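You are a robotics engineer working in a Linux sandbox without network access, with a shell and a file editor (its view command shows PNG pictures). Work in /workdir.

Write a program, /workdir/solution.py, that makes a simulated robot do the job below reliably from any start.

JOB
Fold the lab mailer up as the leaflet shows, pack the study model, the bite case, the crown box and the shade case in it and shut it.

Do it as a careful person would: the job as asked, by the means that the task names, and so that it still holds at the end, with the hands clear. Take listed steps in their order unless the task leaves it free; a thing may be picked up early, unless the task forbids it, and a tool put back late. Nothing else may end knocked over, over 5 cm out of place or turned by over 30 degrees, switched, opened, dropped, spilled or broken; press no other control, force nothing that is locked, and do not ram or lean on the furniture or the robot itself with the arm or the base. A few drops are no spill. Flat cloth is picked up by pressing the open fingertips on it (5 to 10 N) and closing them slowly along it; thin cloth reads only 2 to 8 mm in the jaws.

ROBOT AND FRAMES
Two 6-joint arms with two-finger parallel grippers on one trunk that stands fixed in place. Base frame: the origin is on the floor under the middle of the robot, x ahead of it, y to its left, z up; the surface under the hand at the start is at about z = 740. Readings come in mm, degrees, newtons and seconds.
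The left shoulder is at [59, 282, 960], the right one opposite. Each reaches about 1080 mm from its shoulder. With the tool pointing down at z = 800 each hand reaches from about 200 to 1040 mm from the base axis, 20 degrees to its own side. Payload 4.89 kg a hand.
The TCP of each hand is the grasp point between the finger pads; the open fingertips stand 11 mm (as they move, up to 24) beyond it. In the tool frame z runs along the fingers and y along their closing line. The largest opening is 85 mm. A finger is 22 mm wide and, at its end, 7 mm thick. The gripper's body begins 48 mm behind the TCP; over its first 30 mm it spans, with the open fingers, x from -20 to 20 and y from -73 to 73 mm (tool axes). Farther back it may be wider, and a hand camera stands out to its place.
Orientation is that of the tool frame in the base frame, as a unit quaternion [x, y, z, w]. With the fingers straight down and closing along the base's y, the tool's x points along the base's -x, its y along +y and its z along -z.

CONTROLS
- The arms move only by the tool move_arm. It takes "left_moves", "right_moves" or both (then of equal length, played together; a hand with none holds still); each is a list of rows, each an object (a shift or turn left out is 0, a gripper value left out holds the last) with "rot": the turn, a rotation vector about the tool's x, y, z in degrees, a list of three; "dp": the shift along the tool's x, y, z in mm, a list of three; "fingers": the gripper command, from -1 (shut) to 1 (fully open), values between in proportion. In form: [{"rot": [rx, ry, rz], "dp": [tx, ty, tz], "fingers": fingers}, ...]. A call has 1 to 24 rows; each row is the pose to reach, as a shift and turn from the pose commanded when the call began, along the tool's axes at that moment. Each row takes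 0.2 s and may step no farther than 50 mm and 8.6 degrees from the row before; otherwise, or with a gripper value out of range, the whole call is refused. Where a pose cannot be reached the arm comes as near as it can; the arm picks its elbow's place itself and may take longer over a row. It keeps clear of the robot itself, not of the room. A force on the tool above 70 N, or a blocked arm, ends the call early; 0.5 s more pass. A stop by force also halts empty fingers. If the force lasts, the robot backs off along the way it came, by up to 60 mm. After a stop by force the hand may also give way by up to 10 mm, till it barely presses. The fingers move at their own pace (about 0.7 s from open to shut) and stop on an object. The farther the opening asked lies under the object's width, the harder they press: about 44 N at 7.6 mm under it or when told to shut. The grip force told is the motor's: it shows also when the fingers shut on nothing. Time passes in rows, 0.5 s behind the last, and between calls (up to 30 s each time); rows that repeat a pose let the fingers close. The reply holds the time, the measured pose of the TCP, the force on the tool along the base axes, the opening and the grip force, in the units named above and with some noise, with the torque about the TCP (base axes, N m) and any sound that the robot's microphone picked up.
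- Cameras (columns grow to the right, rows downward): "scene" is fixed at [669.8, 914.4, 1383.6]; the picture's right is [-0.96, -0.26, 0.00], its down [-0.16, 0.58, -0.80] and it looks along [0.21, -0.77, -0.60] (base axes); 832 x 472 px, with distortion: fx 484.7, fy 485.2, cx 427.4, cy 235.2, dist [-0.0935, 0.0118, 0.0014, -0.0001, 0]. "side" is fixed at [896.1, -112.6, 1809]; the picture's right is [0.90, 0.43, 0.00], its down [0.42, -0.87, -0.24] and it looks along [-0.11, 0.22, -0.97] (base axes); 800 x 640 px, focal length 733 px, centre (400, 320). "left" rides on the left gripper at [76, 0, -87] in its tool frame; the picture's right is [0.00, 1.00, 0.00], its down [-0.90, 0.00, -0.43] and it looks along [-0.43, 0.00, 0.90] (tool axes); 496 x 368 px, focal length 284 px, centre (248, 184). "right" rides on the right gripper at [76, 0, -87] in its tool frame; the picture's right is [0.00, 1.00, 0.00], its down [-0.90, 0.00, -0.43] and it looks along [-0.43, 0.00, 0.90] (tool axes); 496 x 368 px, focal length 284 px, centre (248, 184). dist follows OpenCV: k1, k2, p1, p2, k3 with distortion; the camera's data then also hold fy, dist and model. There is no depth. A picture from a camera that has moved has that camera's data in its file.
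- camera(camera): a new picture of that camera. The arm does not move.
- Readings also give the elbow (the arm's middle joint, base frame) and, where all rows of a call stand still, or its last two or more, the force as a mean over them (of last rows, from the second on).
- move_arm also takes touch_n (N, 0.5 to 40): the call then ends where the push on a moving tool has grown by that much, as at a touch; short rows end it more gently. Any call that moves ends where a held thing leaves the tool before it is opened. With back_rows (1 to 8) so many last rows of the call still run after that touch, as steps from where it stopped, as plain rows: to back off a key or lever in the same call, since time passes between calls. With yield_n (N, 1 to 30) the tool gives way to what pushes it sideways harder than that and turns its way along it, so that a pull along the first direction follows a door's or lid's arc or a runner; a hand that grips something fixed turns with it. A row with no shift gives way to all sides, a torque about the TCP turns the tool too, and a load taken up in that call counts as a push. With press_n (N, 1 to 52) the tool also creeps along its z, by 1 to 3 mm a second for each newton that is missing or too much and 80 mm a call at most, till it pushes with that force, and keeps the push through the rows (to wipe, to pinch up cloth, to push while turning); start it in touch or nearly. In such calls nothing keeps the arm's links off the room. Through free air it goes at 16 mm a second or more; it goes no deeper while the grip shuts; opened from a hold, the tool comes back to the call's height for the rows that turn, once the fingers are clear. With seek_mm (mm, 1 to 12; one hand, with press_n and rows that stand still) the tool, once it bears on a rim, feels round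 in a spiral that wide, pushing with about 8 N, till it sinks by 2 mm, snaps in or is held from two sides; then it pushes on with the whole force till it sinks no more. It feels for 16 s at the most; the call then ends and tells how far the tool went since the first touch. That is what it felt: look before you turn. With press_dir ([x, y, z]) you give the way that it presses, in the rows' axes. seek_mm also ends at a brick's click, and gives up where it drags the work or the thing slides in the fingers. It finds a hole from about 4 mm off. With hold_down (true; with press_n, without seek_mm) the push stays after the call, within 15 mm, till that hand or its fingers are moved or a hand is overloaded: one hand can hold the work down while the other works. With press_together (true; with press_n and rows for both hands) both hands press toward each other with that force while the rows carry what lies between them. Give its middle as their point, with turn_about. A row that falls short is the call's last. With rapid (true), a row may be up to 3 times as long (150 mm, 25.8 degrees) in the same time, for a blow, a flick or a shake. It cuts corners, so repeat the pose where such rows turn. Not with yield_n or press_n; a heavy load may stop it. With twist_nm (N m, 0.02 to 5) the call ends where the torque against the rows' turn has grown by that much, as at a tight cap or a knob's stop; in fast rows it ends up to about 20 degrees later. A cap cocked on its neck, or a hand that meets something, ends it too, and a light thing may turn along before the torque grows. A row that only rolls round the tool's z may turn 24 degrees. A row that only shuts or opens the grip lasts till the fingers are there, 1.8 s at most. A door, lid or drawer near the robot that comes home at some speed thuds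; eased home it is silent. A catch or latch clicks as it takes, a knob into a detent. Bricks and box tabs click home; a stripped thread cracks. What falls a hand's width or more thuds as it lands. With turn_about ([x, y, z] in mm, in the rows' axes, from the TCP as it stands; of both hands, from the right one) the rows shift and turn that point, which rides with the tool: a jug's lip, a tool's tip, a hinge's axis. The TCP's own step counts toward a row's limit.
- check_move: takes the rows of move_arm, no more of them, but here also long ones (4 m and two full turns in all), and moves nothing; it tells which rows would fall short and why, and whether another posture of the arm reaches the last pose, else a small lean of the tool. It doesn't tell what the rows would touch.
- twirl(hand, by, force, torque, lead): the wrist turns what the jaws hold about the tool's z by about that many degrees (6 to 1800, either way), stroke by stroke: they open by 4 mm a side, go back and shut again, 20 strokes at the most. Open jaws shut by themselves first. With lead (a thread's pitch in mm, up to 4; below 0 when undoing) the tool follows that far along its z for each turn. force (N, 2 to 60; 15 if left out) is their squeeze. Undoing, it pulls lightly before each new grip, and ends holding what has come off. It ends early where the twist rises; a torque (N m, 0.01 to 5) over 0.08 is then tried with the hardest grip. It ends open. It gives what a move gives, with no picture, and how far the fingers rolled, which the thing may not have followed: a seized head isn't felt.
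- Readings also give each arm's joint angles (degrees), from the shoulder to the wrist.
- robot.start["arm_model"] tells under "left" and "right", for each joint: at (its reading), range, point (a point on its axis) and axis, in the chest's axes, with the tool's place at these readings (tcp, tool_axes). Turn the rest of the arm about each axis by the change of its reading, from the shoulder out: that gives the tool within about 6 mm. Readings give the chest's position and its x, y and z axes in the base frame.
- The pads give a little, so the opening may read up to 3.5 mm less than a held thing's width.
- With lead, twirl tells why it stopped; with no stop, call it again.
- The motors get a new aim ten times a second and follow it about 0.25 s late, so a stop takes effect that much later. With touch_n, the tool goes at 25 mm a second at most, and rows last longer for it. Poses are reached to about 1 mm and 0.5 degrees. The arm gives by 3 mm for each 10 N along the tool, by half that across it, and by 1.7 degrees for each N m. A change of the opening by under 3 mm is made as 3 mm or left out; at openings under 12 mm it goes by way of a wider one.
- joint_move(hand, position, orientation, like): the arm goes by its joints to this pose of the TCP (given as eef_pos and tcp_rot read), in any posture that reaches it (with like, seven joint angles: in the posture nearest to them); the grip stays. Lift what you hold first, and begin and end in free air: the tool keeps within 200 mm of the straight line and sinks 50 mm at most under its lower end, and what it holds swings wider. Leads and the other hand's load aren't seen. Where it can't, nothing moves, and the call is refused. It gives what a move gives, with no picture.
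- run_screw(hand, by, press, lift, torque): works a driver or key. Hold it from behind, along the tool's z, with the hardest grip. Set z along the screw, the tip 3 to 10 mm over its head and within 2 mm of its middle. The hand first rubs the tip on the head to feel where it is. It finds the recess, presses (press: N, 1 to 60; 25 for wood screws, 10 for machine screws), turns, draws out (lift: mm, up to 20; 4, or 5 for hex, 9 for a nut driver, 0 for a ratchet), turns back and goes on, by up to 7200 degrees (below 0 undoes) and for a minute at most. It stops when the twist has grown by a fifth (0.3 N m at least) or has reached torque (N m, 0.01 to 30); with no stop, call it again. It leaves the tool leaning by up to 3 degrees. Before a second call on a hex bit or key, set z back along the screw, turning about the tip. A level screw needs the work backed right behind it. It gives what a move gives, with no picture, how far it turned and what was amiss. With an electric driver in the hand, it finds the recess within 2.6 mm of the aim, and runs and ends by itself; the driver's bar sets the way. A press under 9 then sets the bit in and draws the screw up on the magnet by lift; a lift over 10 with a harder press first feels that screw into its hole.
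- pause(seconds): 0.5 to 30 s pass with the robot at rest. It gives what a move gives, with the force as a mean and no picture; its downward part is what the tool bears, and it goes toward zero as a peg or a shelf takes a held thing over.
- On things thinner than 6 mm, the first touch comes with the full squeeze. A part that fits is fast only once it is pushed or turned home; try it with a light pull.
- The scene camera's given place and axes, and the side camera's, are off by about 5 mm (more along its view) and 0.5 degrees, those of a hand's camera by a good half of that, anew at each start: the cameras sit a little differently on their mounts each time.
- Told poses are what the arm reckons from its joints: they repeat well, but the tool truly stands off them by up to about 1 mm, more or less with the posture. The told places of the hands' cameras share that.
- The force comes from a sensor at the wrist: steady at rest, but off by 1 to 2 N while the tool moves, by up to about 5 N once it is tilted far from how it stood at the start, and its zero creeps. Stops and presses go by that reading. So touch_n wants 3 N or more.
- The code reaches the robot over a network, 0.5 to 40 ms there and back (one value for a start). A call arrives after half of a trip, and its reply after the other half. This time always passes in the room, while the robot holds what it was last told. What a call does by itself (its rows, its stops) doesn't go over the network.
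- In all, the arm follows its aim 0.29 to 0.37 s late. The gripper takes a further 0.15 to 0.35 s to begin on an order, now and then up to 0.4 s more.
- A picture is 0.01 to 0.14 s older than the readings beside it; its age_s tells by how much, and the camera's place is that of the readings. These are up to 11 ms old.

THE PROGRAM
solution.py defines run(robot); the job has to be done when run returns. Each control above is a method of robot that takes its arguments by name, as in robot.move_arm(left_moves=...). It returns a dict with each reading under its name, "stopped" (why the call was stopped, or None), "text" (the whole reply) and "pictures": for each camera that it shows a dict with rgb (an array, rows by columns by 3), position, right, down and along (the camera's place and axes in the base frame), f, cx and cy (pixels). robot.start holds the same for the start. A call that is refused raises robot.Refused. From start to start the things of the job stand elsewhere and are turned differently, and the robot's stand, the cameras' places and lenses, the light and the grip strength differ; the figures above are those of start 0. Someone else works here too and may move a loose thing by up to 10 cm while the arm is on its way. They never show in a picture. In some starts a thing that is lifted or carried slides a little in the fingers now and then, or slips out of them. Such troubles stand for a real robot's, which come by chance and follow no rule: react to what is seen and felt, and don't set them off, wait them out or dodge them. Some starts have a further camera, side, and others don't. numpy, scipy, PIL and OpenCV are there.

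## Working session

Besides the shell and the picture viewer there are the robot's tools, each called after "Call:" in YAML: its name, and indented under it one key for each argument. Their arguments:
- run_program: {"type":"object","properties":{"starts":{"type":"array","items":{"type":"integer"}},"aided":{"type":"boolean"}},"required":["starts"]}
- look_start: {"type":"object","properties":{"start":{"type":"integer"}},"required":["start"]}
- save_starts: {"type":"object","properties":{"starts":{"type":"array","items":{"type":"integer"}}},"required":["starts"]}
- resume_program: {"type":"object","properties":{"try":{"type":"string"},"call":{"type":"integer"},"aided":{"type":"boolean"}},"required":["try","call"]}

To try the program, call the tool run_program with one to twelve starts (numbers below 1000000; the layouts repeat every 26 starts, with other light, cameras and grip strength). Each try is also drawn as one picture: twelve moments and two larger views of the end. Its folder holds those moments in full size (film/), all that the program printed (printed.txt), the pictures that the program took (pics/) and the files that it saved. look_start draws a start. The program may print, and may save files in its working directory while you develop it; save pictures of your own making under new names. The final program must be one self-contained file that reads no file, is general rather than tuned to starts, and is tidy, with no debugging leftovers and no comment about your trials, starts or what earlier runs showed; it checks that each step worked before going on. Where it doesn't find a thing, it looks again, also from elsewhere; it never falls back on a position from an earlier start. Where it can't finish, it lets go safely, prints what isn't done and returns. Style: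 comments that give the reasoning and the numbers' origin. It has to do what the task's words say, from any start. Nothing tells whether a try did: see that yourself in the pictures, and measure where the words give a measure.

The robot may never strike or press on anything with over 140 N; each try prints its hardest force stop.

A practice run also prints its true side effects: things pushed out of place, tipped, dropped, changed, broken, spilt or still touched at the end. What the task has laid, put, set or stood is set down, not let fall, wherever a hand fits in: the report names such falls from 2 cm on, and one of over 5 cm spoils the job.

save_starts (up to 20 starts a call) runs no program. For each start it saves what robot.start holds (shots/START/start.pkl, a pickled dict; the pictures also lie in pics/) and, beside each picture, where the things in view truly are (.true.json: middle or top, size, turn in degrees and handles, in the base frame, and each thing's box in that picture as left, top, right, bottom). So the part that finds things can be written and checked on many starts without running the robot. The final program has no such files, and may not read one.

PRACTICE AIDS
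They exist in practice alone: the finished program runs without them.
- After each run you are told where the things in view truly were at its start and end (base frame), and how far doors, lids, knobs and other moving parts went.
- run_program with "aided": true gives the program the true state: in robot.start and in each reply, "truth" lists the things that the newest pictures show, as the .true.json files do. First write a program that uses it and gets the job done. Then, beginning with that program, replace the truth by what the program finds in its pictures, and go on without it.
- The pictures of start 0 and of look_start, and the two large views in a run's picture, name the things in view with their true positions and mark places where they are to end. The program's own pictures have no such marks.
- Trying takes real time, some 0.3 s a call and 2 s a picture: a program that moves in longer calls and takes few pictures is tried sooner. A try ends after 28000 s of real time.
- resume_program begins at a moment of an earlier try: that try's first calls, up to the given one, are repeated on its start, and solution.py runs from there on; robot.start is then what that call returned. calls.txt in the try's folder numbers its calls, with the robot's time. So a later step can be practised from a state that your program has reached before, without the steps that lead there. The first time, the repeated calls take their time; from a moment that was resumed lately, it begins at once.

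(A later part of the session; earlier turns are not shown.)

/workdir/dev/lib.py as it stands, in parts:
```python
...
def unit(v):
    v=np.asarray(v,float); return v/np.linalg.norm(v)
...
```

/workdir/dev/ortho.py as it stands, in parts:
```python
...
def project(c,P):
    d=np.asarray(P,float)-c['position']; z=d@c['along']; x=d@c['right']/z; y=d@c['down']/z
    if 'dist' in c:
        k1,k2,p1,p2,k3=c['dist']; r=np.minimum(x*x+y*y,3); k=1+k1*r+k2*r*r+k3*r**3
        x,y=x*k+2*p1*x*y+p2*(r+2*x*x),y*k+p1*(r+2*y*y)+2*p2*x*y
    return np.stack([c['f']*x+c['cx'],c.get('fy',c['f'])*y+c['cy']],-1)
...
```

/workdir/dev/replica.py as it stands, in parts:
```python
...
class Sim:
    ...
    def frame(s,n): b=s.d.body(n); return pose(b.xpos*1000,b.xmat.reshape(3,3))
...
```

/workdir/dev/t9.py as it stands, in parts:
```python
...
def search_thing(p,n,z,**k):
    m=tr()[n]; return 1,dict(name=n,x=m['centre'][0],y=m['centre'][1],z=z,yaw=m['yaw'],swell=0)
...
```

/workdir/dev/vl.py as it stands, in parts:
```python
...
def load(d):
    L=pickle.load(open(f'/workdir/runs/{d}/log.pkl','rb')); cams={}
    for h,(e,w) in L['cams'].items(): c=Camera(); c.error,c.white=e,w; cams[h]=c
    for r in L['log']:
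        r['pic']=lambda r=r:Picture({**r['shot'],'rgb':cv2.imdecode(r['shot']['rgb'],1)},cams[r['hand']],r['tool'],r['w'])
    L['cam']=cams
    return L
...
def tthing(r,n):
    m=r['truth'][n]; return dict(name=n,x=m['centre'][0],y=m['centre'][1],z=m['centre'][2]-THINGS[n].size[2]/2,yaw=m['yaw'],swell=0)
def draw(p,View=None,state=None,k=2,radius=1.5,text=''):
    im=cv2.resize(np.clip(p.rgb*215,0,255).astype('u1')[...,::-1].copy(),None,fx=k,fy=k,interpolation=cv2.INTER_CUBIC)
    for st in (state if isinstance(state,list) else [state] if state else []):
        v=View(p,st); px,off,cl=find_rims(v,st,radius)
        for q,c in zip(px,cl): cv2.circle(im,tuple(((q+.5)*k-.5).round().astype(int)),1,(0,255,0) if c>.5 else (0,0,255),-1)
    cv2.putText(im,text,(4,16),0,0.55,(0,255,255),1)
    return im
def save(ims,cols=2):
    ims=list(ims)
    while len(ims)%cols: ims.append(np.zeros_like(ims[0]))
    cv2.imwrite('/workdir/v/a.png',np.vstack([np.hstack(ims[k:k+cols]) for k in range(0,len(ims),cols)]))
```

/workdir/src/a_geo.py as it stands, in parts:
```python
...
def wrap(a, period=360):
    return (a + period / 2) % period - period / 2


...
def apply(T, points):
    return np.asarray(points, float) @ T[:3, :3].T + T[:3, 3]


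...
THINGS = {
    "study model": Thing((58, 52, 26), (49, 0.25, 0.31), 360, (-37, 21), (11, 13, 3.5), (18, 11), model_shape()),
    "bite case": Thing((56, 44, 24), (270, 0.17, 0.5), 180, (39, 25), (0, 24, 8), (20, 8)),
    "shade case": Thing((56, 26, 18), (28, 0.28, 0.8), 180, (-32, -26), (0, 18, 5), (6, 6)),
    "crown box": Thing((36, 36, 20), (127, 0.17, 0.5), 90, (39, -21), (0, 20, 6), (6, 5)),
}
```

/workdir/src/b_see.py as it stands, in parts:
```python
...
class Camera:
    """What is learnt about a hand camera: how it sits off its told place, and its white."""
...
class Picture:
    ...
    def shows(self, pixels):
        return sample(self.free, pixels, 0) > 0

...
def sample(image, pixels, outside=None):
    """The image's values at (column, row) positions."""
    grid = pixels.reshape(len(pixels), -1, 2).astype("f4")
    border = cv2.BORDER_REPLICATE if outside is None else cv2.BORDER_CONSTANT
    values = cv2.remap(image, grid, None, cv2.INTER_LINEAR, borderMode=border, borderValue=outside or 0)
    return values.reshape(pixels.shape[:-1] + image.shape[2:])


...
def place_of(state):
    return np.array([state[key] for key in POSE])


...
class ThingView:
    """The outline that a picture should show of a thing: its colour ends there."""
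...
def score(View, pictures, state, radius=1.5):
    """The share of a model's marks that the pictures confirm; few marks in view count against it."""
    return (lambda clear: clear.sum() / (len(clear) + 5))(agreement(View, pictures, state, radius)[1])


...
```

Call:
run_program:
  starts: [102,103,104,106,107,108]
  aided: true

```text
start 102: the program ran to its end; ended at 744 s after 372 calls; force stops 0; side effects: none; picture: runs/042_start102/film.png
truly, at the start (base frame, mm): lab mailer middle [784.0, 154.0, 741.0], turned -134.0 degrees; study model middle [899.0, -144.0, 759.0], turned -165.0 degrees; lab mailer inside top [787.0, 151.0, 743.0], turned -134.0 degrees; bite case middle [816.0, -166.0, 758.0], turned -165.0 degrees; crown box middle [922.0, -220.0, 756.0], turned -165.0 degrees; shade case middle [836.0, -239.0, 755.0], turned -165.0 degrees; lab mailer front wall middle [722.0, 214.0, 741.0], turned to 0.0 degrees (shut 90.0, open 0.0); lab mailer right front ear middle [640.0, 127.0, 741.0], turned to -0.0 degrees (shut 90.0, open 0.0); lab mailer left front ear middle [806.0, 300.0, 741.0], turned to -0.0 degrees (shut 90.0, open 0.0); lab mailer right outer wall middle [695.0, 61.0, 741.0], turned to -0.0 degrees (shut 90.0, open 0.0); lab mailer right wall top middle [672.0, 36.0, 741.0], turned to -0.0 degrees (shut 90.0, open 0.0); lab mailer right inner wall middle [649.0, 12.0, 741.0], turned to 0.0 degrees (shut 90.0, open 0.0); lab mailer left outer wall middle [874.0, 247.0, 741.0], turned to -0.0 degrees (shut 90.0, open 0.0); yellow job tray middle [868.0, -187.0, 745.0], turned -165.0 degrees; lab mailer back wall middle [847.0, 94.0, 741.0], turned to -0.0 degrees (shut 90.0, open 0.0); lab mailer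 right back ear middle [763.0, 8.0, 741.0], turned to 0.0 degrees (shut 90.0, open 0.0)
truly, at the end (base frame, mm): lab mailer middle [713.0, 176.0, 741.0], turned -90.0 degrees; study model middle [733.0, 210.0, 756.0], turned 91.0 degrees; lab mailer inside top [717.0, 176.0, 743.0], turned -90.0 degrees; bite case middle [740.0, 138.0, 755.0], turned 90.0 degrees; crown box middle [692.0, 138.0, 753.0], turned -180.0 degrees; shade case middle [687.0, 206.0, 752.0], turned -90.0 degrees; lab mailer left wall top middle [713.0, 271.0, 803.0], turned to 87.6 degrees (shut 90.0, open 0.0); lab mailer right wall top middle [714.0, 81.0, 803.0], turned to 89.3 degrees (shut 90.0, open 0.0); lab mailer right front ear middle [682.0, 81.0, 771.0], turned to 89.5 degrees (shut 90.0, open 0.0); lab mailer left front ear middle [681.0, 271.0, 771.0], turned to 89.5 degrees (shut 90.0, open 0.0); lab mailer left outer wall middle [712.0, 274.0, 772.0], turned to 89.6 degrees (shut 90.0, open 0.0); lab mailer right outer wall middle [714.0, 77.0, 772.0], turned to 89.5 degrees (shut 90.0, open 0.0); lab mailer left lid wing middle [713.0, 259.0, 779.0], turned to 99.0 degrees (shut 90.0, open 0.0); lab mailer left inner wall middle [713.0, 267.0, 773.0], turned to 91.7 degrees (shut 90.0, open 0.0); lab mailer right inner wall middle [714.0, 84.0, 773.0], turned to 90.1 degrees (shut 90.0, open 0.0); lab mailer right lid wing middle [714.0, 94.0, 779.0], turned to 103.3 degrees (shut 90.0, open 0.0)
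truly, parts that move: lab mailer front wall turns from 90 (shut) to 0 (open) degrees: 0 at the start, -0.9 to 139.7 on the way, 89.1 at the end; lab mailer right front ear turns from 90 (shut) to 0 (open) degrees: -0 at the start, -10.1 to 160.4 on the way, 89.5 at the end; lab mailer left front ear turns from 90 (shut) to 0 (open) degrees: -0 at the start, -10.1 to 162.4 on the way, 89.5 at the end; lab mailer right outer wall turns from 90 (shut) to 0 (open) degrees: -0 at the start, -0 to 90.4 on the way, 89.5 at the end; lab mailer right wall top turns from 90 (shut) to 0 (open) degrees: -0 at the start, -0 to 99.3 on the way, 89.3 at the end; lab mailer right inner wall turns from 90 (shut) to 0 (open) degrees: 0 at the start, 0 to 109.4 on the way, 90.1 at the end; lab mailer left outer wall turns from 90 (shut) to 0 (open) degrees: -0 at the start, -0 to 91.4 on the way, 89.6 at the end; lab mailer back wall turns from 90 (shut) to 0 (open) degrees: -0 at the start, -0.1 to 141.7 on the way, 91.2 at the end
The mailer is folded, packed and shut.

start 103: the program ran to its end; ended at 761 s after 383 calls; force stops 0; side effects: none; picture: runs/042_start103/film.png
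truly, at the start (base frame, mm): lab mailer middle [826.0, 247.0, 741.0], turned 7.0 degrees; study model middle [767.0, -121.0, 759.0], turned -75.0 degrees; lab mailer inside top [825.0, 251.0, 743.0], turned 7.0 degrees; bite case middle [788.0, -205.0, 758.0], turned -75.0 degrees; crown box middle [843.0, -99.0, 756.0], turned -75.0 degrees; shade case middle [861.0, -185.0, 755.0], turned -75.0 degrees; lab mailer left outer wall middle [698.0, 230.0, 741.0], turned to -0.0 degrees (shut 90.0, open 0.0); lab mailer left back ear middle [696.0, 316.0, 741.0], turned to 0.0 degrees (shut 90.0, open 0.0); lab mailer left wall top middle [664.0, 226.0, 741.0], turned to 0.0 degrees (shut 90.0, open 0.0); lab mailer left inner wall middle [631.0, 222.0, 741.0], turned to 0.0 degrees (shut 90.0, open 0.0); lab mailer left front ear middle [718.0, 147.0, 741.0], turned to -0.0 degrees (shut 90.0, open 0.0); lab mailer left lid wing middle [695.0, 404.0, 741.0], turned to 0.0 degrees (shut 90.0, open 0.0); lab mailer back wall middle [814.0, 333.0, 741.0], turned to -0.0 degrees (shut 90.0, open 0.0); yellow job tray middle [810.0, -154.0, 745.0], turned -75.0 degrees; lab mailer front wall middle [837.0, 161.0, 741.0], turned to 0.0 degrees (shut 90.0, open 0.0); lab mailer lid middle [804.0, 418.0, 741.0], turned to -0.0 degrees (shut 90.0, open 0.0)
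truly, at the end (base frame, mm): lab mailer middle [666.0, 176.0, 741.0], turned -90.0 degrees; study model middle [689.0, 210.0, 756.0], turned -91.0 degrees; lab mailer inside top [670.0, 176.0, 743.0], turned -90.0 degrees; bite case middle [691.0, 137.0, 755.0], turned -90.0 degrees; crown box middle [645.0, 136.0, 753.0], turned -90.0 degrees; shade case middle [640.0, 206.0, 752.0], turned -90.0 degrees; lab mailer left wall top middle [666.0, 271.0, 803.0], turned to 84.1 degrees (shut 90.0, open 0.0); lab mailer right wall top middle [666.0, 81.0, 803.0], turned to 87.6 degrees (shut 90.0, open 0.0); lab mailer right front ear middle [634.0, 81.0, 771.0], turned to 89.5 degrees (shut 90.0, open 0.0); lab mailer left front ear middle [634.0, 271.0, 771.0], turned to 89.5 degrees (shut 90.0, open 0.0); lab mailer right outer wall middle [666.0, 78.0, 772.0], turned to 89.5 degrees (shut 90.0, open 0.0); lab mailer left outer wall middle [666.0, 275.0, 772.0], turned to 89.6 degrees (shut 90.0, open 0.0); lab mailer left inner wall middle [666.0, 268.0, 773.0], turned to 95.1 degrees (shut 90.0, open 0.0); lab mailer right inner wall middle [666.0, 85.0, 773.0], turned to 91.7 degrees (shut 90.0, open 0.0); lab mailer left lid wing middle [666.0, 260.0, 778.0], turned to 99.0 degrees (shut 90.0, open 0.0); lab mailer right lid wing middle [666.0, 94.0, 778.0], turned to 103.3 degrees (shut 90.0, open 0.0)
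truly, parts that move: lab mailer left outer wall turns from 90 (shut) to 0 (open) degrees: -0 at the start, -0.1 to 91.6 on the way, 89.6 at the end; lab mailer left back ear turns from 90 (shut) to 0 (open) degrees: 0 at the start, -13.3 to 162.3 on the way, 89.5 at the end; lab mailer left wall top turns from 90 (shut) to 0 (open) degrees: 0 at the start, 0 to 85.4 on the way, 84.1 at the end; lab mailer left inner wall turns from 90 (shut) to 0 (open) degrees: 0 at the start, 0 to 113.5 on the way, 95.1 at the end; lab mailer left front ear turns from 90 (shut) to 0 (open) degrees: -0 at the start, -12.3 to 161 on the way, 89.5 at the end; lab mailer left lid wing turns from 90 (shut) to 0 (open) degrees: 0 at the start, 0 to 172 on the way, 99 at the end; lab mailer back wall turns from 90 (shut) to 0 (open) degrees: -0 at the start, -0.2 to 141.2 on the way, 91.2 at the end; lab mailer front wall turns from 90 (shut) to 0 (open) degrees: 0 at the start, -1.1 to 140.8 on the way, 89.2 at the end
The mailer is folded, packed and shut.

start 104: the program ran to its end; ended at 734 s after 378 calls; force stops 0; side effects: none; picture: runs/042_start104/film.png
truly, at the start (base frame, mm): lab mailer middle [823.0, 262.0, 741.0], turned -5.0 degrees; study model middle [793.0, -140.0, 759.0], turned -17.0 degrees; lab mailer inside top [824.0, 266.0, 743.0], turned -5.0 degrees; bite case middle [875.0, -166.0, 758.0], turned -17.0 degrees; crown box middle [814.0, -64.0, 756.0], turned -17.0 degrees; shade case middle [897.0, -93.0, 755.0], turned -17.0 degrees; lab mailer left inner wall middle [628.0, 280.0, 741.0], turned to 0.0 degrees (shut 90.0, open 0.0); lab mailer left wall top middle [661.0, 277.0, 741.0], turned to 0.0 degrees (shut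 90.0, open 0.0); lab mailer left outer wall middle [695.0, 274.0, 741.0], turned to -0.0 degrees (shut 90.0, open 0.0); lab mailer left front ear middle [696.0, 188.0, 741.0], turned to -0.0 degrees (shut 90.0, open 0.0); lab mailer left back ear middle [712.0, 358.0, 741.0], turned to 0.0 degrees (shut 90.0, open 0.0); lab mailer front wall middle [815.0, 175.0, 741.0], turned to 0.0 degrees (shut 90.0, open 0.0); lab mailer left lid wing middle [731.0, 444.0, 741.0], turned to 0.0 degrees (shut 90.0, open 0.0); lab mailer back wall middle [832.0, 348.0, 741.0], turned to -0.0 degrees (shut 90.0, open 0.0); lab mailer lid middle [840.0, 433.0, 741.0], turned to -0.0 degrees (shut 90.0, open 0.0); lab mailer right front ear middle [935.0, 165.0, 741.0], turned to -0.0 degrees (shut 90.0, open 0.0)
truly, at the end (base frame, mm): lab mailer middle [663.0, 175.0, 741.0], turned -90.0 degrees; study model middle [686.0, 212.0, 756.0], turned -90.0 degrees; lab mailer inside top [667.0, 175.0, 743.0], turned -90.0 degrees; bite case middle [689.0, 137.0, 755.0], turned -89.0 degrees; crown box middle [644.0, 137.0, 753.0], turned 1.0 degrees; shade case middle [637.0, 206.0, 752.0], turned -90.0 degrees; lab mailer right wall top middle [664.0, 80.0, 803.0], turned to 85.3 degrees (shut 90.0, open 0.0); lab mailer left wall top middle [663.0, 270.0, 803.0], turned to 88.5 degrees (shut 90.0, open 0.0); lab mailer right front ear middle [632.0, 79.0, 771.0], turned to 89.5 degrees (shut 90.0, open 0.0); lab mailer left front ear middle [631.0, 270.0, 771.0], turned to 89.5 degrees (shut 90.0, open 0.0); lab mailer right outer wall middle [664.0, 76.0, 772.0], turned to 89.6 degrees (shut 90.0, open 0.0); lab mailer left outer wall middle [663.0, 273.0, 772.0], turned to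 89.5 degrees (shut 90.0, open 0.0); lab mailer right inner wall middle [664.0, 83.0, 773.0], turned to 94.0 degrees (shut 90.0, open 0.0); lab mailer right lid wing middle [664.0, 93.0, 778.0], turned to 103.3 degrees (shut 90.0, open 0.0); lab mailer left inner wall middle [663.0, 266.0, 773.0], turned to 90.8 degrees (shut 90.0, open 0.0); lab mailer left lid wing middle [664.0, 257.0, 778.0], turned to 102.4 degrees (shut 90.0, open 0.0)
truly, parts that move: lab mailer left inner wall turns from 90 (shut) to 0 (open) degrees: 0 at the start, 0 to 110.6 on the way, 90.8 at the end; lab mailer left wall top turns from 90 (shut) to 0 (open) degrees: 0 at the start, 0 to 89.9 on the way, 88.5 at the end; lab mailer left outer wall turns from 90 (shut) to 0 (open) degrees: -0 at the start, -0.2 to 91.5 on the way, 89.5 at the end; lab mailer left front ear turns from 90 (shut) to 0 (open) degrees: -0 at the start, -12 to 162.2 on the way, 89.5 at the end; lab mailer left back ear turns from 90 (shut) to 0 (open) degrees: 0 at the start, -13.9 to 161.5 on the way, 89.5 at the end; lab mailer front wall turns from 90 (shut) to 0 (open) degrees: 0 at the start, -1.1 to 140.7 on the way, 89.3 at the end; lab mailer left lid wing turns from 90 (shut) to 0 (open) degrees: 0 at the start, 0 to 172 on the way, 102.4 at the end; lab mailer back wall turns from 90 (shut) to 0 (open) degrees: -0 at the start, -0.2 to 141.5 on the way, 91.1 at the end
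The mailer is folded, packed and shut.

start 106: the program ran to its end; ended at 794 s after 421 calls; force stops 0; side effects: none; picture: runs/042_start106/film.png
truly, at the start (base frame, mm): lab mailer middle [805.0, 176.0, 741.0], turned 40.0 degrees; study model middle [783.0, -156.0, 759.0], turned 120.0 degrees; lab mailer inside top [803.0, 179.0, 743.0], turned 40.0 degrees; bite case middle [741.0, -81.0, 758.0], turned 120.0 degrees; crown box middle [716.0, -197.0, 756.0], turned 120.0 degrees; shade case middle [675.0, -119.0, 755.0], turned 120.0 degrees; yellow job tray middle [733.0, -136.0, 745.0], turned 120.0 degrees; lab mailer left lid wing middle [610.0, 239.0, 741.0], turned to 0.0 degrees (shut 90.0, open 0.0); lab mailer left back ear middle [658.0, 165.0, 741.0], turned to 0.0 degrees (shut 90.0, open 0.0); lab mailer back wall middle [749.0, 243.0, 741.0], turned to -0.0 degrees (shut 90.0, open 0.0); lab mailer lid middle [695.0, 309.0, 741.0], turned to -0.0 degrees (shut 90.0, open 0.0); lab mailer left outer wall middle [707.0, 94.0, 741.0], turned to -0.0 degrees (shut 90.0, open 0.0); lab mailer left wall top middle [681.0, 72.0, 741.0], turned to 0.0 degrees (shut 90.0, open 0.0); lab mailer left inner wall middle [655.0, 50.0, 741.0], turned to 0.0 degrees (shut 90.0, open 0.0); lab mailer tuck flap middle [642.0, 371.0, 741.0], turned to -0.0 degrees (shut 90.0, open 0.0); lab mailer left front ear middle [769.0, 34.0, 741.0], turned to -0.0 degrees (shut 90.0, open 0.0)
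truly, at the end (base frame, mm): lab mailer middle [665.0, 176.0, 741.0], turned -89.0 degrees; study model middle [686.0, 212.0, 756.0], turned 91.0 degrees; lab mailer inside top [669.0, 176.0, 743.0], turned -89.0 degrees; bite case middle [692.0, 138.0, 755.0], turned 90.0 degrees; crown box middle [644.0, 136.0, 753.0], turned 91.0 degrees; shade case middle [639.0, 206.0, 752.0], turned 91.0 degrees; lab mailer right wall top middle [666.0, 81.0, 803.0], turned to 87.9 degrees (shut 90.0, open 0.0); lab mailer left wall top middle [664.0, 272.0, 803.0], turned to 87.8 degrees (shut 90.0, open 0.0); lab mailer right front ear middle [634.0, 81.0, 771.0], turned to 89.5 degrees (shut 90.0, open 0.0); lab mailer left front ear middle [632.0, 271.0, 771.0], turned to 89.5 degrees (shut 90.0, open 0.0); lab mailer right outer wall middle [666.0, 78.0, 772.0], turned to 89.5 degrees (shut 90.0, open 0.0); lab mailer left outer wall middle [664.0, 275.0, 772.0], turned to 89.5 degrees (shut 90.0, open 0.0); lab mailer left lid wing middle [664.0, 260.0, 779.0], turned to 98.7 degrees (shut 90.0, open 0.0); lab mailer right inner wall middle [666.0, 85.0, 773.0], turned to 91.4 degrees (shut 90.0, open 0.0); lab mailer right lid wing middle [666.0, 94.0, 779.0], turned to 103.3 degrees (shut 90.0, open 0.0); lab mailer left inner wall middle [664.0, 268.0, 773.0], turned to 91.6 degrees (shut 90.0, open 0.0)
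truly, parts that move: lab mailer left lid wing turns from 90 (shut) to 0 (open) degrees: 0 at the start, 0 to 172 on the way, 98.7 at the end; lab mailer left back ear turns from 90 (shut) to 0 (open) degrees: 0 at the start, -14.9 to 161.5 on the way, 89.5 at the end; lab mailer back wall turns from 90 (shut) to 0 (open) degrees: -0 at the start, -0.3 to 142 on the way, 91.1 at the end; lab mailer lid turns from 90 (shut) to 0 (open) degrees: -0 at the start, -6.9 to 90.4 on the way, 90.4 at the end; lab mailer left outer wall turns from 90 (shut) to 0 (open) degrees: -0 at the start, -0.2 to 91.2 on the way, 89.5 at the end; lab mailer left wall top turns from 90 (shut) to 0 (open) degrees: 0 at the start, 0 to 91.5 on the way, 87.8 at the end; lab mailer left inner wall turns from 90 (shut) to 0 (open) degrees: 0 at the start, 0 to 110.7 on the way, 91.6 at the end; lab mailer tuck flap turns from 90 (shut) to 0 (open) degrees: -0 at the start, -0.5 to 115.5 on the way, 89.2 at the end
Looking again: the study model is no longer where it was.
Looking again: the study model is no longer where it was.
Looking again: the study model is no longer where it was.
The mailer is folded, packed and shut.

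start 107: the program ran to its end; ended at 739 s after 388 calls; force stops 0; side effects: none; picture: runs/042_start107/film.png
truly, at the start (base frame, mm): lab mailer middle [766.0, 206.0, 741.0], turned -100.0 degrees; study model middle [845.0, -141.0, 759.0], turned 115.0 degrees; lab mailer inside top [770.0, 206.0, 743.0], turned -100.0 degrees; bite case middle [810.0, -62.0, 758.0], turned 115.0 degrees; crown box middle [774.0, -175.0, 756.0], turned 115.0 degrees; shade case middle [741.0, -94.0, 755.0], turned 115.0 degrees; lab mailer left front ear middle [702.0, 339.0, 741.0], turned to -0.0 degrees (shut 90.0, open 0.0); lab mailer front wall middle [681.0, 221.0, 741.0], turned to 0.0 degrees (shut 90.0, open 0.0); lab mailer left outer wall middle [788.0, 333.0, 741.0], turned to -0.0 degrees (shut 90.0, open 0.0); lab mailer left wall top middle [794.0, 367.0, 741.0], turned to 0.0 degrees (shut 90.0, open 0.0); yellow job tray middle [798.0, -116.0, 745.0], turned 115.0 degrees; lab mailer left inner wall middle [800.0, 400.0, 741.0], turned to 0.0 degrees (shut 90.0, open 0.0); lab mailer left back ear middle [871.0, 310.0, 741.0], turned to 0.0 degrees (shut 90.0, open 0.0); lab mailer back wall middle [852.0, 191.0, 741.0], turned to -0.0 degrees (shut 90.0, open 0.0); lab mailer right front ear middle [661.0, 103.0, 741.0], turned to -0.0 degrees (shut 90.0, open 0.0); lab mailer right inner wall middle [732.0, 13.0, 741.0], turned to 0.0 degrees (shut 90.0, open 0.0)
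truly, at the end (base frame, mm): lab mailer middle [665.0, 171.0, 742.0], turned -91.0 degrees; study model middle [686.0, 207.0, 756.0], turned 90.0 degrees; lab mailer inside top [669.0, 171.0, 743.0], turned -91.0 degrees; bite case middle [688.0, 134.0, 755.0], turned 89.0 degrees; crown box middle [642.0, 134.0, 753.0], turned 89.0 degrees; shade case middle [635.0, 202.0, 752.0], turned 90.0 degrees; lab mailer right wall top middle [664.0, 76.0, 802.0], turned to 95.0 degrees (shut 90.0, open 0.0); lab mailer left wall top middle [667.0, 266.0, 803.0], turned to 84.0 degrees (shut 90.0, open 0.0); lab mailer right front ear middle [632.0, 77.0, 771.0], turned to 89.5 degrees (shut 90.0, open 0.0); lab mailer left front ear middle [635.0, 267.0, 771.0], turned to 89.5 degrees (shut 90.0, open 0.0); lab mailer right outer wall middle [664.0, 73.0, 772.0], turned to 89.6 degrees (shut 90.0, open 0.0); lab mailer left outer wall middle [667.0, 270.0, 772.0], turned to 89.6 degrees (shut 90.0, open 0.0); lab mailer right inner wall middle [664.0, 79.0, 772.0], turned to 85.4 degrees (shut 90.0, open 0.0); lab mailer right lid wing middle [664.0, 89.0, 778.0], turned to 103.3 degrees (shut 90.0, open 0.0); lab mailer left inner wall middle [667.0, 263.0, 773.0], turned to 95.3 degrees (shut 90.0, open 0.0); lab mailer left lid wing middle [667.0, 255.0, 778.0], turned to 99.1 degrees (shut 90.0, open 0.0)
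truly, parts that move: lab mailer left front ear turns from 90 (shut) to 0 (open) degrees: -0 at the start, -12.1 to 159.6 on the way, 89.5 at the end; lab mailer front wall turns from 90 (shut) to 0 (open) degrees: 0 at the start, -1.2 to 140.7 on the way, 89.2 at the end; lab mailer left outer wall turns from 90 (shut) to 0 (open) degrees: -0 at the start, -0 to 91.7 on the way, 89.6 at the end; lab mailer left wall top turns from 90 (shut) to 0 (open) degrees: 0 at the start, 0 to 85.3 on the way, 84 at the end; lab mailer left inner wall turns from 90 (shut) to 0 (open) degrees: 0 at the start, 0 to 122.7 on the way, 95.3 at the end; lab mailer left back ear turns from 90 (shut) to 0 (open) degrees: 0 at the start, -12.8 to 164 on the way, 89.5 at the end; lab mailer back wall turns from 90 (shut) to 0 (open) degrees: -0 at the start, -0.2 to 141 on the way, 91.2 at the end; lab mailer right front ear turns from 90 (shut) to 0 (open) degrees: -0 at the start, -12.1 to 159.5 on the way, 89.5 at the end
Looking again: a pose is out of the arm's reach.
Looking again: the study model is no longer where it was.
The mailer is folded, packed and shut.

start 108: the program ran to its end; ended at 770 s after 390 calls; force stops 0; side effects: none; picture: runs/042_start108/film.png
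truly, at the start (base frame, mm): lab mailer middle [828.0, 140.0, 741.0], turned 32.0 degrees; study model middle [724.0, -275.0, 759.0], turned 67.0 degrees; lab mailer inside top [826.0, 144.0, 743.0], turned 32.0 degrees; bite case middle [758.0, -196.0, 758.0], turned 67.0 degrees; crown box middle [650.0, -246.0, 756.0], turned 67.0 degrees; shade case middle [688.0, -166.0, 755.0], turned 67.0 degrees; yellow job tray middle [709.0, -223.0, 745.0], turned 67.0 degrees; lab mailer left back ear middle [681.0, 149.0, 741.0], turned to 0.0 degrees (shut 90.0, open 0.0); lab mailer left lid wing middle [644.0, 229.0, 741.0], turned to 0.0 degrees (shut 90.0, open 0.0); lab mailer left inner wall middle [662.0, 36.0, 741.0], turned to 0.0 degrees (shut 90.0, open 0.0); lab mailer left wall top middle [690.0, 54.0, 741.0], turned to 0.0 degrees (shut 90.0, open 0.0); lab mailer left outer wall middle [719.0, 72.0, 741.0], turned to -0.0 degrees (shut 90.0, open 0.0); lab mailer lid middle [737.0, 286.0, 741.0], turned to -0.0 degrees (shut 90.0, open 0.0); lab mailer back wall middle [782.0, 214.0, 741.0], turned to -0.0 degrees (shut 90.0, open 0.0); lab mailer left front ear middle [772.0, 4.0, 741.0], turned to -0.0 degrees (shut 90.0, open 0.0); lab mailer tuck flap middle [693.0, 356.0, 741.0], turned to -0.0 degrees (shut 90.0, open 0.0)
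truly, at the end (base frame, mm): lab mailer middle [665.0, 175.0, 741.0], turned -90.0 degrees; study model middle [685.0, 211.0, 756.0], turned 90.0 degrees; lab mailer inside top [669.0, 175.0, 743.0], turned -90.0 degrees; bite case middle [690.0, 137.0, 755.0], turned 90.0 degrees; crown box middle [644.0, 137.0, 753.0], turned 90.0 degrees; shade case middle [637.0, 205.0, 752.0], turned 90.0 degrees; lab mailer right wall top middle [665.0, 80.0, 802.0], turned to 90.5 degrees (shut 90.0, open 0.0); lab mailer left wall top middle [665.0, 270.0, 803.0], turned to 84.5 degrees (shut 90.0, open 0.0); lab mailer right front ear middle [633.0, 80.0, 771.0], turned to 89.5 degrees (shut 90.0, open 0.0); lab mailer left front ear middle [633.0, 270.0, 771.0], turned to 89.5 degrees (shut 90.0, open 0.0); lab mailer right outer wall middle [665.0, 77.0, 772.0], turned to 89.6 degrees (shut 90.0, open 0.0); lab mailer left outer wall middle [665.0, 274.0, 772.0], turned to 89.6 degrees (shut 90.0, open 0.0); lab mailer right inner wall middle [665.0, 84.0, 772.0], turned to 88.8 degrees (shut 90.0, open 0.0); lab mailer left inner wall middle [665.0, 267.0, 773.0], turned to 94.8 degrees (shut 90.0, open 0.0); lab mailer right lid wing middle [665.0, 93.0, 778.0], turned to 103.2 degrees (shut 90.0, open 0.0); lab mailer left lid wing middle [665.0, 257.0, 778.0], turned to 102.3 degrees (shut 90.0, open 0.0)
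truly, parts that move: lab mailer left back ear turns from 90 (shut) to 0 (open) degrees: 0 at the start, -13.8 to 163 on the way, 89.5 at the end; lab mailer left lid wing turns from 90 (shut) to 0 (open) degrees: 0 at the start, 0 to 172 on the way, 102.3 at the end; lab mailer left inner wall turns from 90 (shut) to 0 (open) degrees: 0 at the start, 0 to 123.6 on the way, 94.8 at the end; lab mailer left wall top turns from 90 (shut) to 0 (open) degrees: 0 at the start, 0 to 85.8 on the way, 84.5 at the end; lab mailer left outer wall turns from 90 (shut) to 0 (open) degrees: -0 at the start, -0.5 to 91.4 on the way, 89.6 at the end; lab mailer lid turns from 90 (shut) to 0 (open) degrees: -0 at the start, -6.1 to 91.2 on the way, 91.2 at the end; lab mailer back wall turns from 90 (shut) to 0 (open) degrees: -0 at the start, -0.3 to 141.5 on the way, 91.2 at the end; lab mailer left front ear turns from 90 (shut) to 0 (open) degrees: -0 at the start, -13.4 to 159.8 on the way, 89.5 at the end
The mailer is folded, packed and shut.
```

```bash
cd /workdir; grep "^\*" runs/042_start106/trace.txt | grep -v "confirm\|heard\|left the tool" | cut -c1-150; echo; grep -B1 -A1 "out of reach" runs/042_start107/trace.txt | cut -c1-300; grep "find.*study" runs/042_start107/trace.txt | cut -c1-150; cat runs/042_start*/trace.txt | grep "^\*.*confirm" | awk '{print $4,$5}' | sort | awk '{a[$1]=a[$1]" "substr($2,3)} END{for(k in a)print k,a[k]}'
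```

```text
* table [805.  176.1  39.9] [805. 176.  40.] edge 570.0 tray [ 732.6 -136.1   30.2   75.1   85.4] [-0.5 -0.3  3.4 -0.1  0.1  0.3] [  0.2   4.1 -10.3  
* [28] survey x1 q=0.98 [691.4 183.4 -17.9] err [-0.6 -0.6  0.1] 
* [43] survey x1 q=0.92 [634.3 259.6 -87.9] err [-0.7 -0.4  0.1] 
* [56] survey x1 q=0.93 [605.5 260.8 -90. ] err [-0.5 -0.2  0. ] 
* [75] survey x1 q=0.97 [604.8 260.6 -90.5] err [-0.2 -0.4 -0.5] BW=83/83
* [92] survey x1 q=0.96 [605.5 260.5 -90.6] err [-0.5 -0.5 -0.6] BW=82/82 FW=83/84
* [106] survey x1 q=0.97 [587.6 259.7 -90.3] err [-0.4 -0.3 -0.3] 
* [125] survey x1 q=0.97 [587.9 259.7 -90.4] err [-1.1 -0.3 -0.4] BW=75/75 FW=76/77 RBE=92/92 RFE=90/90
* [144] survey x1 q=0.97 [588.6 260.3 -90.4] err [-0.4  0.3 -0.4] BW=76/75 FW=77/77 LBE=93/92 LFE=93/92
* [174] survey x1 q=0.91 [590.7 260.7 -91.3] err [-0.3 -0.3 -0.3] BW=88/88 FW=87/88 LOW=89/90
* [199] survey x1 q=0.83 [591.4 260.7 -91.4] err [-0.6 -0.3 -0.4] BW=89/89 FW=89/89 ROW=90/90
* [213] survey x1 q=0.83 [662.1 174.9 -89.8] err [ 0.1 -1.1  0.2] 
* [218] find x2 study model [ 782.6 -155.7  120.4] 746.0 box [331.1 119.3] err [-0.4  0.3  0.4]
* [227] survey x1 q=0.74 [661.6 174.6 -89.8] err [-0.4 -1.4  0.2] 
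* [232] find x2 study model [ 782.5 -155.5  119.8] 746.0 box [330.5 119.9] err [-0.5  0.5 -0.2]
* [241] survey x1 q=0.75 [661.7 174.5 -89.7] err [-0.3 -1.5  0.3] 
* [246] find x2 study model [ 782.7 -155.3  120.6] 746.0 box [330.3 119.6] err [-0.3  0.7  0.6]
* [255] survey x1 q=0.76 [661.4 174.9 -89.7] err [-0.6 -1.1  0.3] 
* [260] find x2 study model [ 782.6 -155.6  120.2] 746.0 box [331.2 119.4] err [-0.4  0.4  0.2]
* [282] survey x1 q=0.77 [661.7 174.8 -89.7] err [-0.3 -1.2  0.3] 
* [285] find x1 study model [682.4 210.3  90. ] 744.0 box [-35.4  20.8] err [-1.6 -0.7 -1. ]
* [290] find x2 bite case [740.1 -80.9 119.6] 746.0 box [256.1  77.3] err [-0.9  0.1 -0.4]
* [312] survey x1 q=0.78 [662.  175.  -89.7] err [ 0.  -1.   0.3] 
* [315] find x1 bite case [688.  137.1  89.1] 744.0 box [38.  25.7] err [-0.   0.1 -0.9]
* [320] find x2 shade case [ 674.3 -119.4  119.5] 746.0 box [294.5  10.6] err [-0.7 -0.4 -0.5]
* [342] survey x1 q=0.77 [661.7 174.8 -89.7] err [-0.3 -1.2  0.3] 
* [345] find x1 shade case [636.7 205.8  89.4] 744.0 box [-31.2 -24.9] err [-0.3 -0.2 -0.6]
* [350] find x2 crown box [ 714.6 -197.5   29.2] 746.0 box [372.5  51.2] err [-1.4 -0.5 -0.8]
* [372] survey x1 q=0.79 [662.  174.8 -89.7] err [-0.  -1.2  0.3] 
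* [375] find x1 crown box [642.6 134.8  -2.1] 744.0 box [ 39.9 -19.6] err [ 0.6 -0.2 -2.1]
* [398] survey x1 q=0.91 [665.9 174.5 -89.4] err [ 0.9 -0.5 -0.4] LLW=99/99 RLW=104/104 TF=52/54
* [420] survey x1 q=0.94 [663.6 176.1 -90. ] err [-1.4  0.1 -1. ] lid=92/90
* end [665. 176. -89.] BW=91 FW=89 LBE=90 LFE=90 LIW=92 LLW=99 LOW=90 LWT=88 lid=90 RBE=90 RFE=90 RIW=91 RLW=103 ROW=90 RWT=88 TF=89

[156] t=332 roll_side:1049  [593. 262. -91.] BW=87 FW=88 LBE=90 LFE=90 LIW=95 LOW=90 LWT=85 RBE=94 RFE=90 | F [ 1.6  1.7 14.2] [-0.5 -1.7 36.1] w 9.8 0.0 33.2 tcp [606.3 223.2 768.5]
* [157] roll_side:1054 ["left hand out of reach, approached as far as the arm can: row 1 (row 1: the arm can't take that pose from this posture; short by 0.0 mm and 3.0 degrees)"]
[157] t=335 roll_side:1054  [593. 262. -91.] BW=88 FW=88 LBE=90 LFE=90 LIW=95 LOW=90 LWT=84 RBE=94 RFE=90 | F [0.6 0.  0.8] [-0.6 -1.9 34.7] w 60.8 0.0 34.0 tcp [606.3 223.4 767.7]
* [210] find x2 study model [ 845.5 -140.   114.3] 746.0 box [311.5 184.4] err [ 0.5  1.  -0.7]
* [226] find x3 study model [ 845.5 -139.9  114.6] 746.0 box [311.3 185.3] err [ 0.5  1.1 -0.4]
* [251] find x1 study model [684.7 209.4  88.5] 744.0 box [-36.3  20.9] err [-1.3  0.4 -1.5]
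fold_lid_flaps  0.76 0.85 0.86 0.88 0.89 0.89
shut_lid  0.72 0.86 0.87 0.88 0.88 0.88
fold_back_wall  0.83 0.86 0.88 0.89 0.91 0.92
carry_blank  0.87 0.87 0.88 0.88 0.89 0.89 0.92 0.92 0.95 0.95 0.95 0.96 0.96 0.96 0.96 0.96
fold_ears  0.90 0.90 0.90 0.91 0.91 0.91 0.91 0.92 0.93 0.94 0.94 0.95
roll_side  0.73 0.88 0.88 0.88 0.90 0.90 0.96 0.97 0.97 0.97 0.97 0.97
drag_box  0.68 0.82 0.83 0.84 0.85 0.86 0.87 0.87 0.92 0.92 0.92 0.93
fold_front_wall  0.86 0.92 0.92 0.92 0.93 0.95
```

View /workdir/runs/042_start106/film.png

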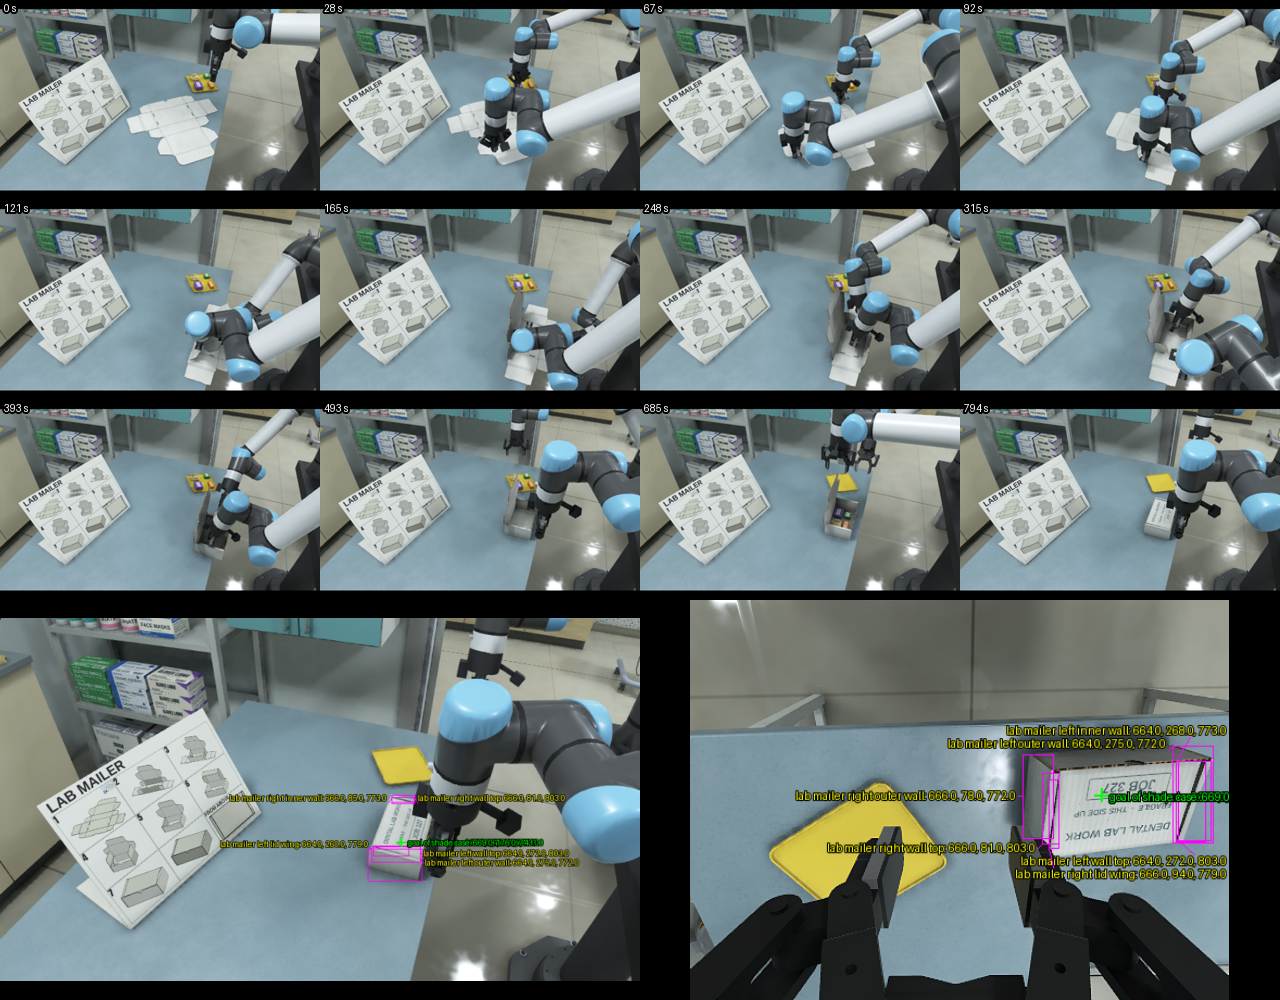

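```bash
cd /workdir && cat > /tmp/a.py <<'EOF'
exec(open('/workdir/dev/vl.py').read())
ims=[]
for d in ('042_start102','042_start103','042_start104','042_start106','042_start107','042_start108'):
    L=load(d); first=True
    for r in L['log']:
        if r['tag']=='pick' and r['w']>THINGS[r['name']].size[0]+8:
            p=r['pic'](); t=tthing(r,r['name']); q,s=search_thing([p],r['name'],746)
            if r['name']=='study model' or q<.8: print(d[-3:],r['name'],f"{q:.2f}",wrap(place_of(s)-place_of(t),THINGS[r['name']].period),f"true q {score(ThingView,[p],t,2):.2f} {score(ThingView,[p],t,5):.2f}")
            if first: ims.append(draw(p,ThingView,s,k=2,radius=2,text=d)[100:520,280:720]); first=False
save(ims,3)
EOF
python /tmp/a.py
```

```text
102 study model 0.89 [-0.1  1.3  0.1] true q 0.79 0.92
102 bite case 0.76 [ 0.  -0.5 -0.1] true q 0.76 0.79
103 study model 0.72 [-0.5 -0.4 -0.4] true q 0.62 0.76
104 study model 0.59 [ 0.6 -0.5 -0.4] true q 0.52 0.60
106 study model 0.62 [-102.7 -143.7   18.8] true q 0.23 0.62
106 study model 0.52 [ -80.5 -111.3 -150.7] true q 0.31 0.62
106 study model 0.49 [ -83.8 -104.5 -151.3] true q 0.22 0.58
106 study model 0.62 [2.1 0.7 0.3] true q 0.27 0.62
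107 study model 0.45 [-82.9  55.4 178.8] true q 0.30 0.70
107 study model 0.68 [ 2.1  1.5 -0.6] true q 0.26 0.69
107 bite case 0.80 [ 0.1  0.5 -1.1] true q 0.75 0.86
108 study model 0.52 [  -0.9   -0.8 -105.3] true q 0.81 0.89
```

View /workdir/v/a.png

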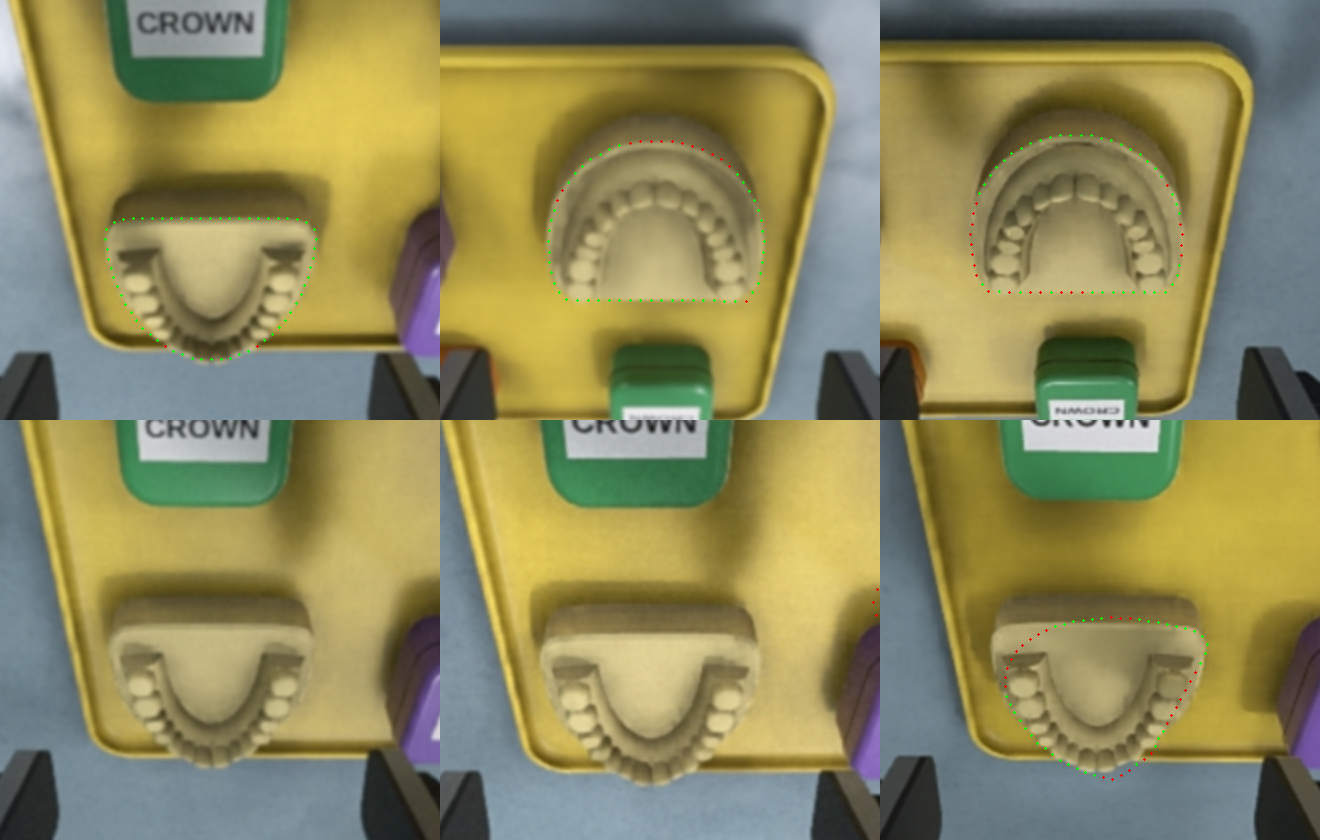

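```bash
cd /workdir && cat > dev/e9.py <<'EOF'
# collects all pictures that show things, with the truth
exec(open('/workdir/dev/vl.py').read())
out=[]
for d in sorted(glob.glob('runs/04[1-9]_*/log.pkl')):
    d=d.split('/')[1]; L=load(d)
    for i,r in enumerate(L['log']):
        if r['tag'] in ('find','pick','study_table') and r['hand']=='right' and 'study model' in r['truth'] and r['name'] in ('study model',None) and r['w']>66:
            p=r['pic'](); t=tthing(r,'study model')
            if p.shows(p.project(apply(ThingView.frame(t),THINGS['study model'].shape))).all():
                out.append((d[-3:],i,r['tag'],r['shot'],r['tool'],r['w'],L['cams']['right'],t,r['box']))
pickle.dump(out,open('/tmp/sm.pkl','wb')); print(len(out))
EOF
python dev/e9.py; cat >> dev/vl.py <<'EOF'
def models():
    for d,i,tag,shot,tool,w,cam,t,box in pickle.load(open('/tmp/sm.pkl','rb')):
        c=Camera(); c.error,c.white=cam
        yield f'{d}:{i}{tag[0]}',Picture({**shot,'rgb':cv2.imdecode(shot['rgb'],1)},c,tool,w),t,box
EOF
cat > /tmp/a.py <<'EOF'
exec(open('/workdir/dev/vl.py').read())
ims=[];acc=[]
xs,ys=np.meshgrid(np.arange(-40,40,.5),np.arange(-40,40,.5))
for n,p,t,box in models():
    g=apply(ThingView.frame(t),np.dstack([xs,ys,np.full(xs.shape,16)]))
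    im=sample(p.rgb,p.project(g)); e=unit(p.frame[:3,3]-[t['x'],t['y'],t['z']])
    if e[2]>.97: acc.append(im/im[60:100,70:90].mean())
    im=np.clip(im*215,0,255).astype('u1')[...,::-1].copy(); cv2.putText(im,n,(2,10),0,.4,(0,0,255),1); ims.append(im)
ims.append(np.clip(np.mean(acc,0)*170,0,255).astype('u1')[...,::-1].copy()); np.save('/tmp/avg.npy',np.mean(acc,0))
save(ims,10)
EOF
python /tmp/a.py
```

```text
60
```

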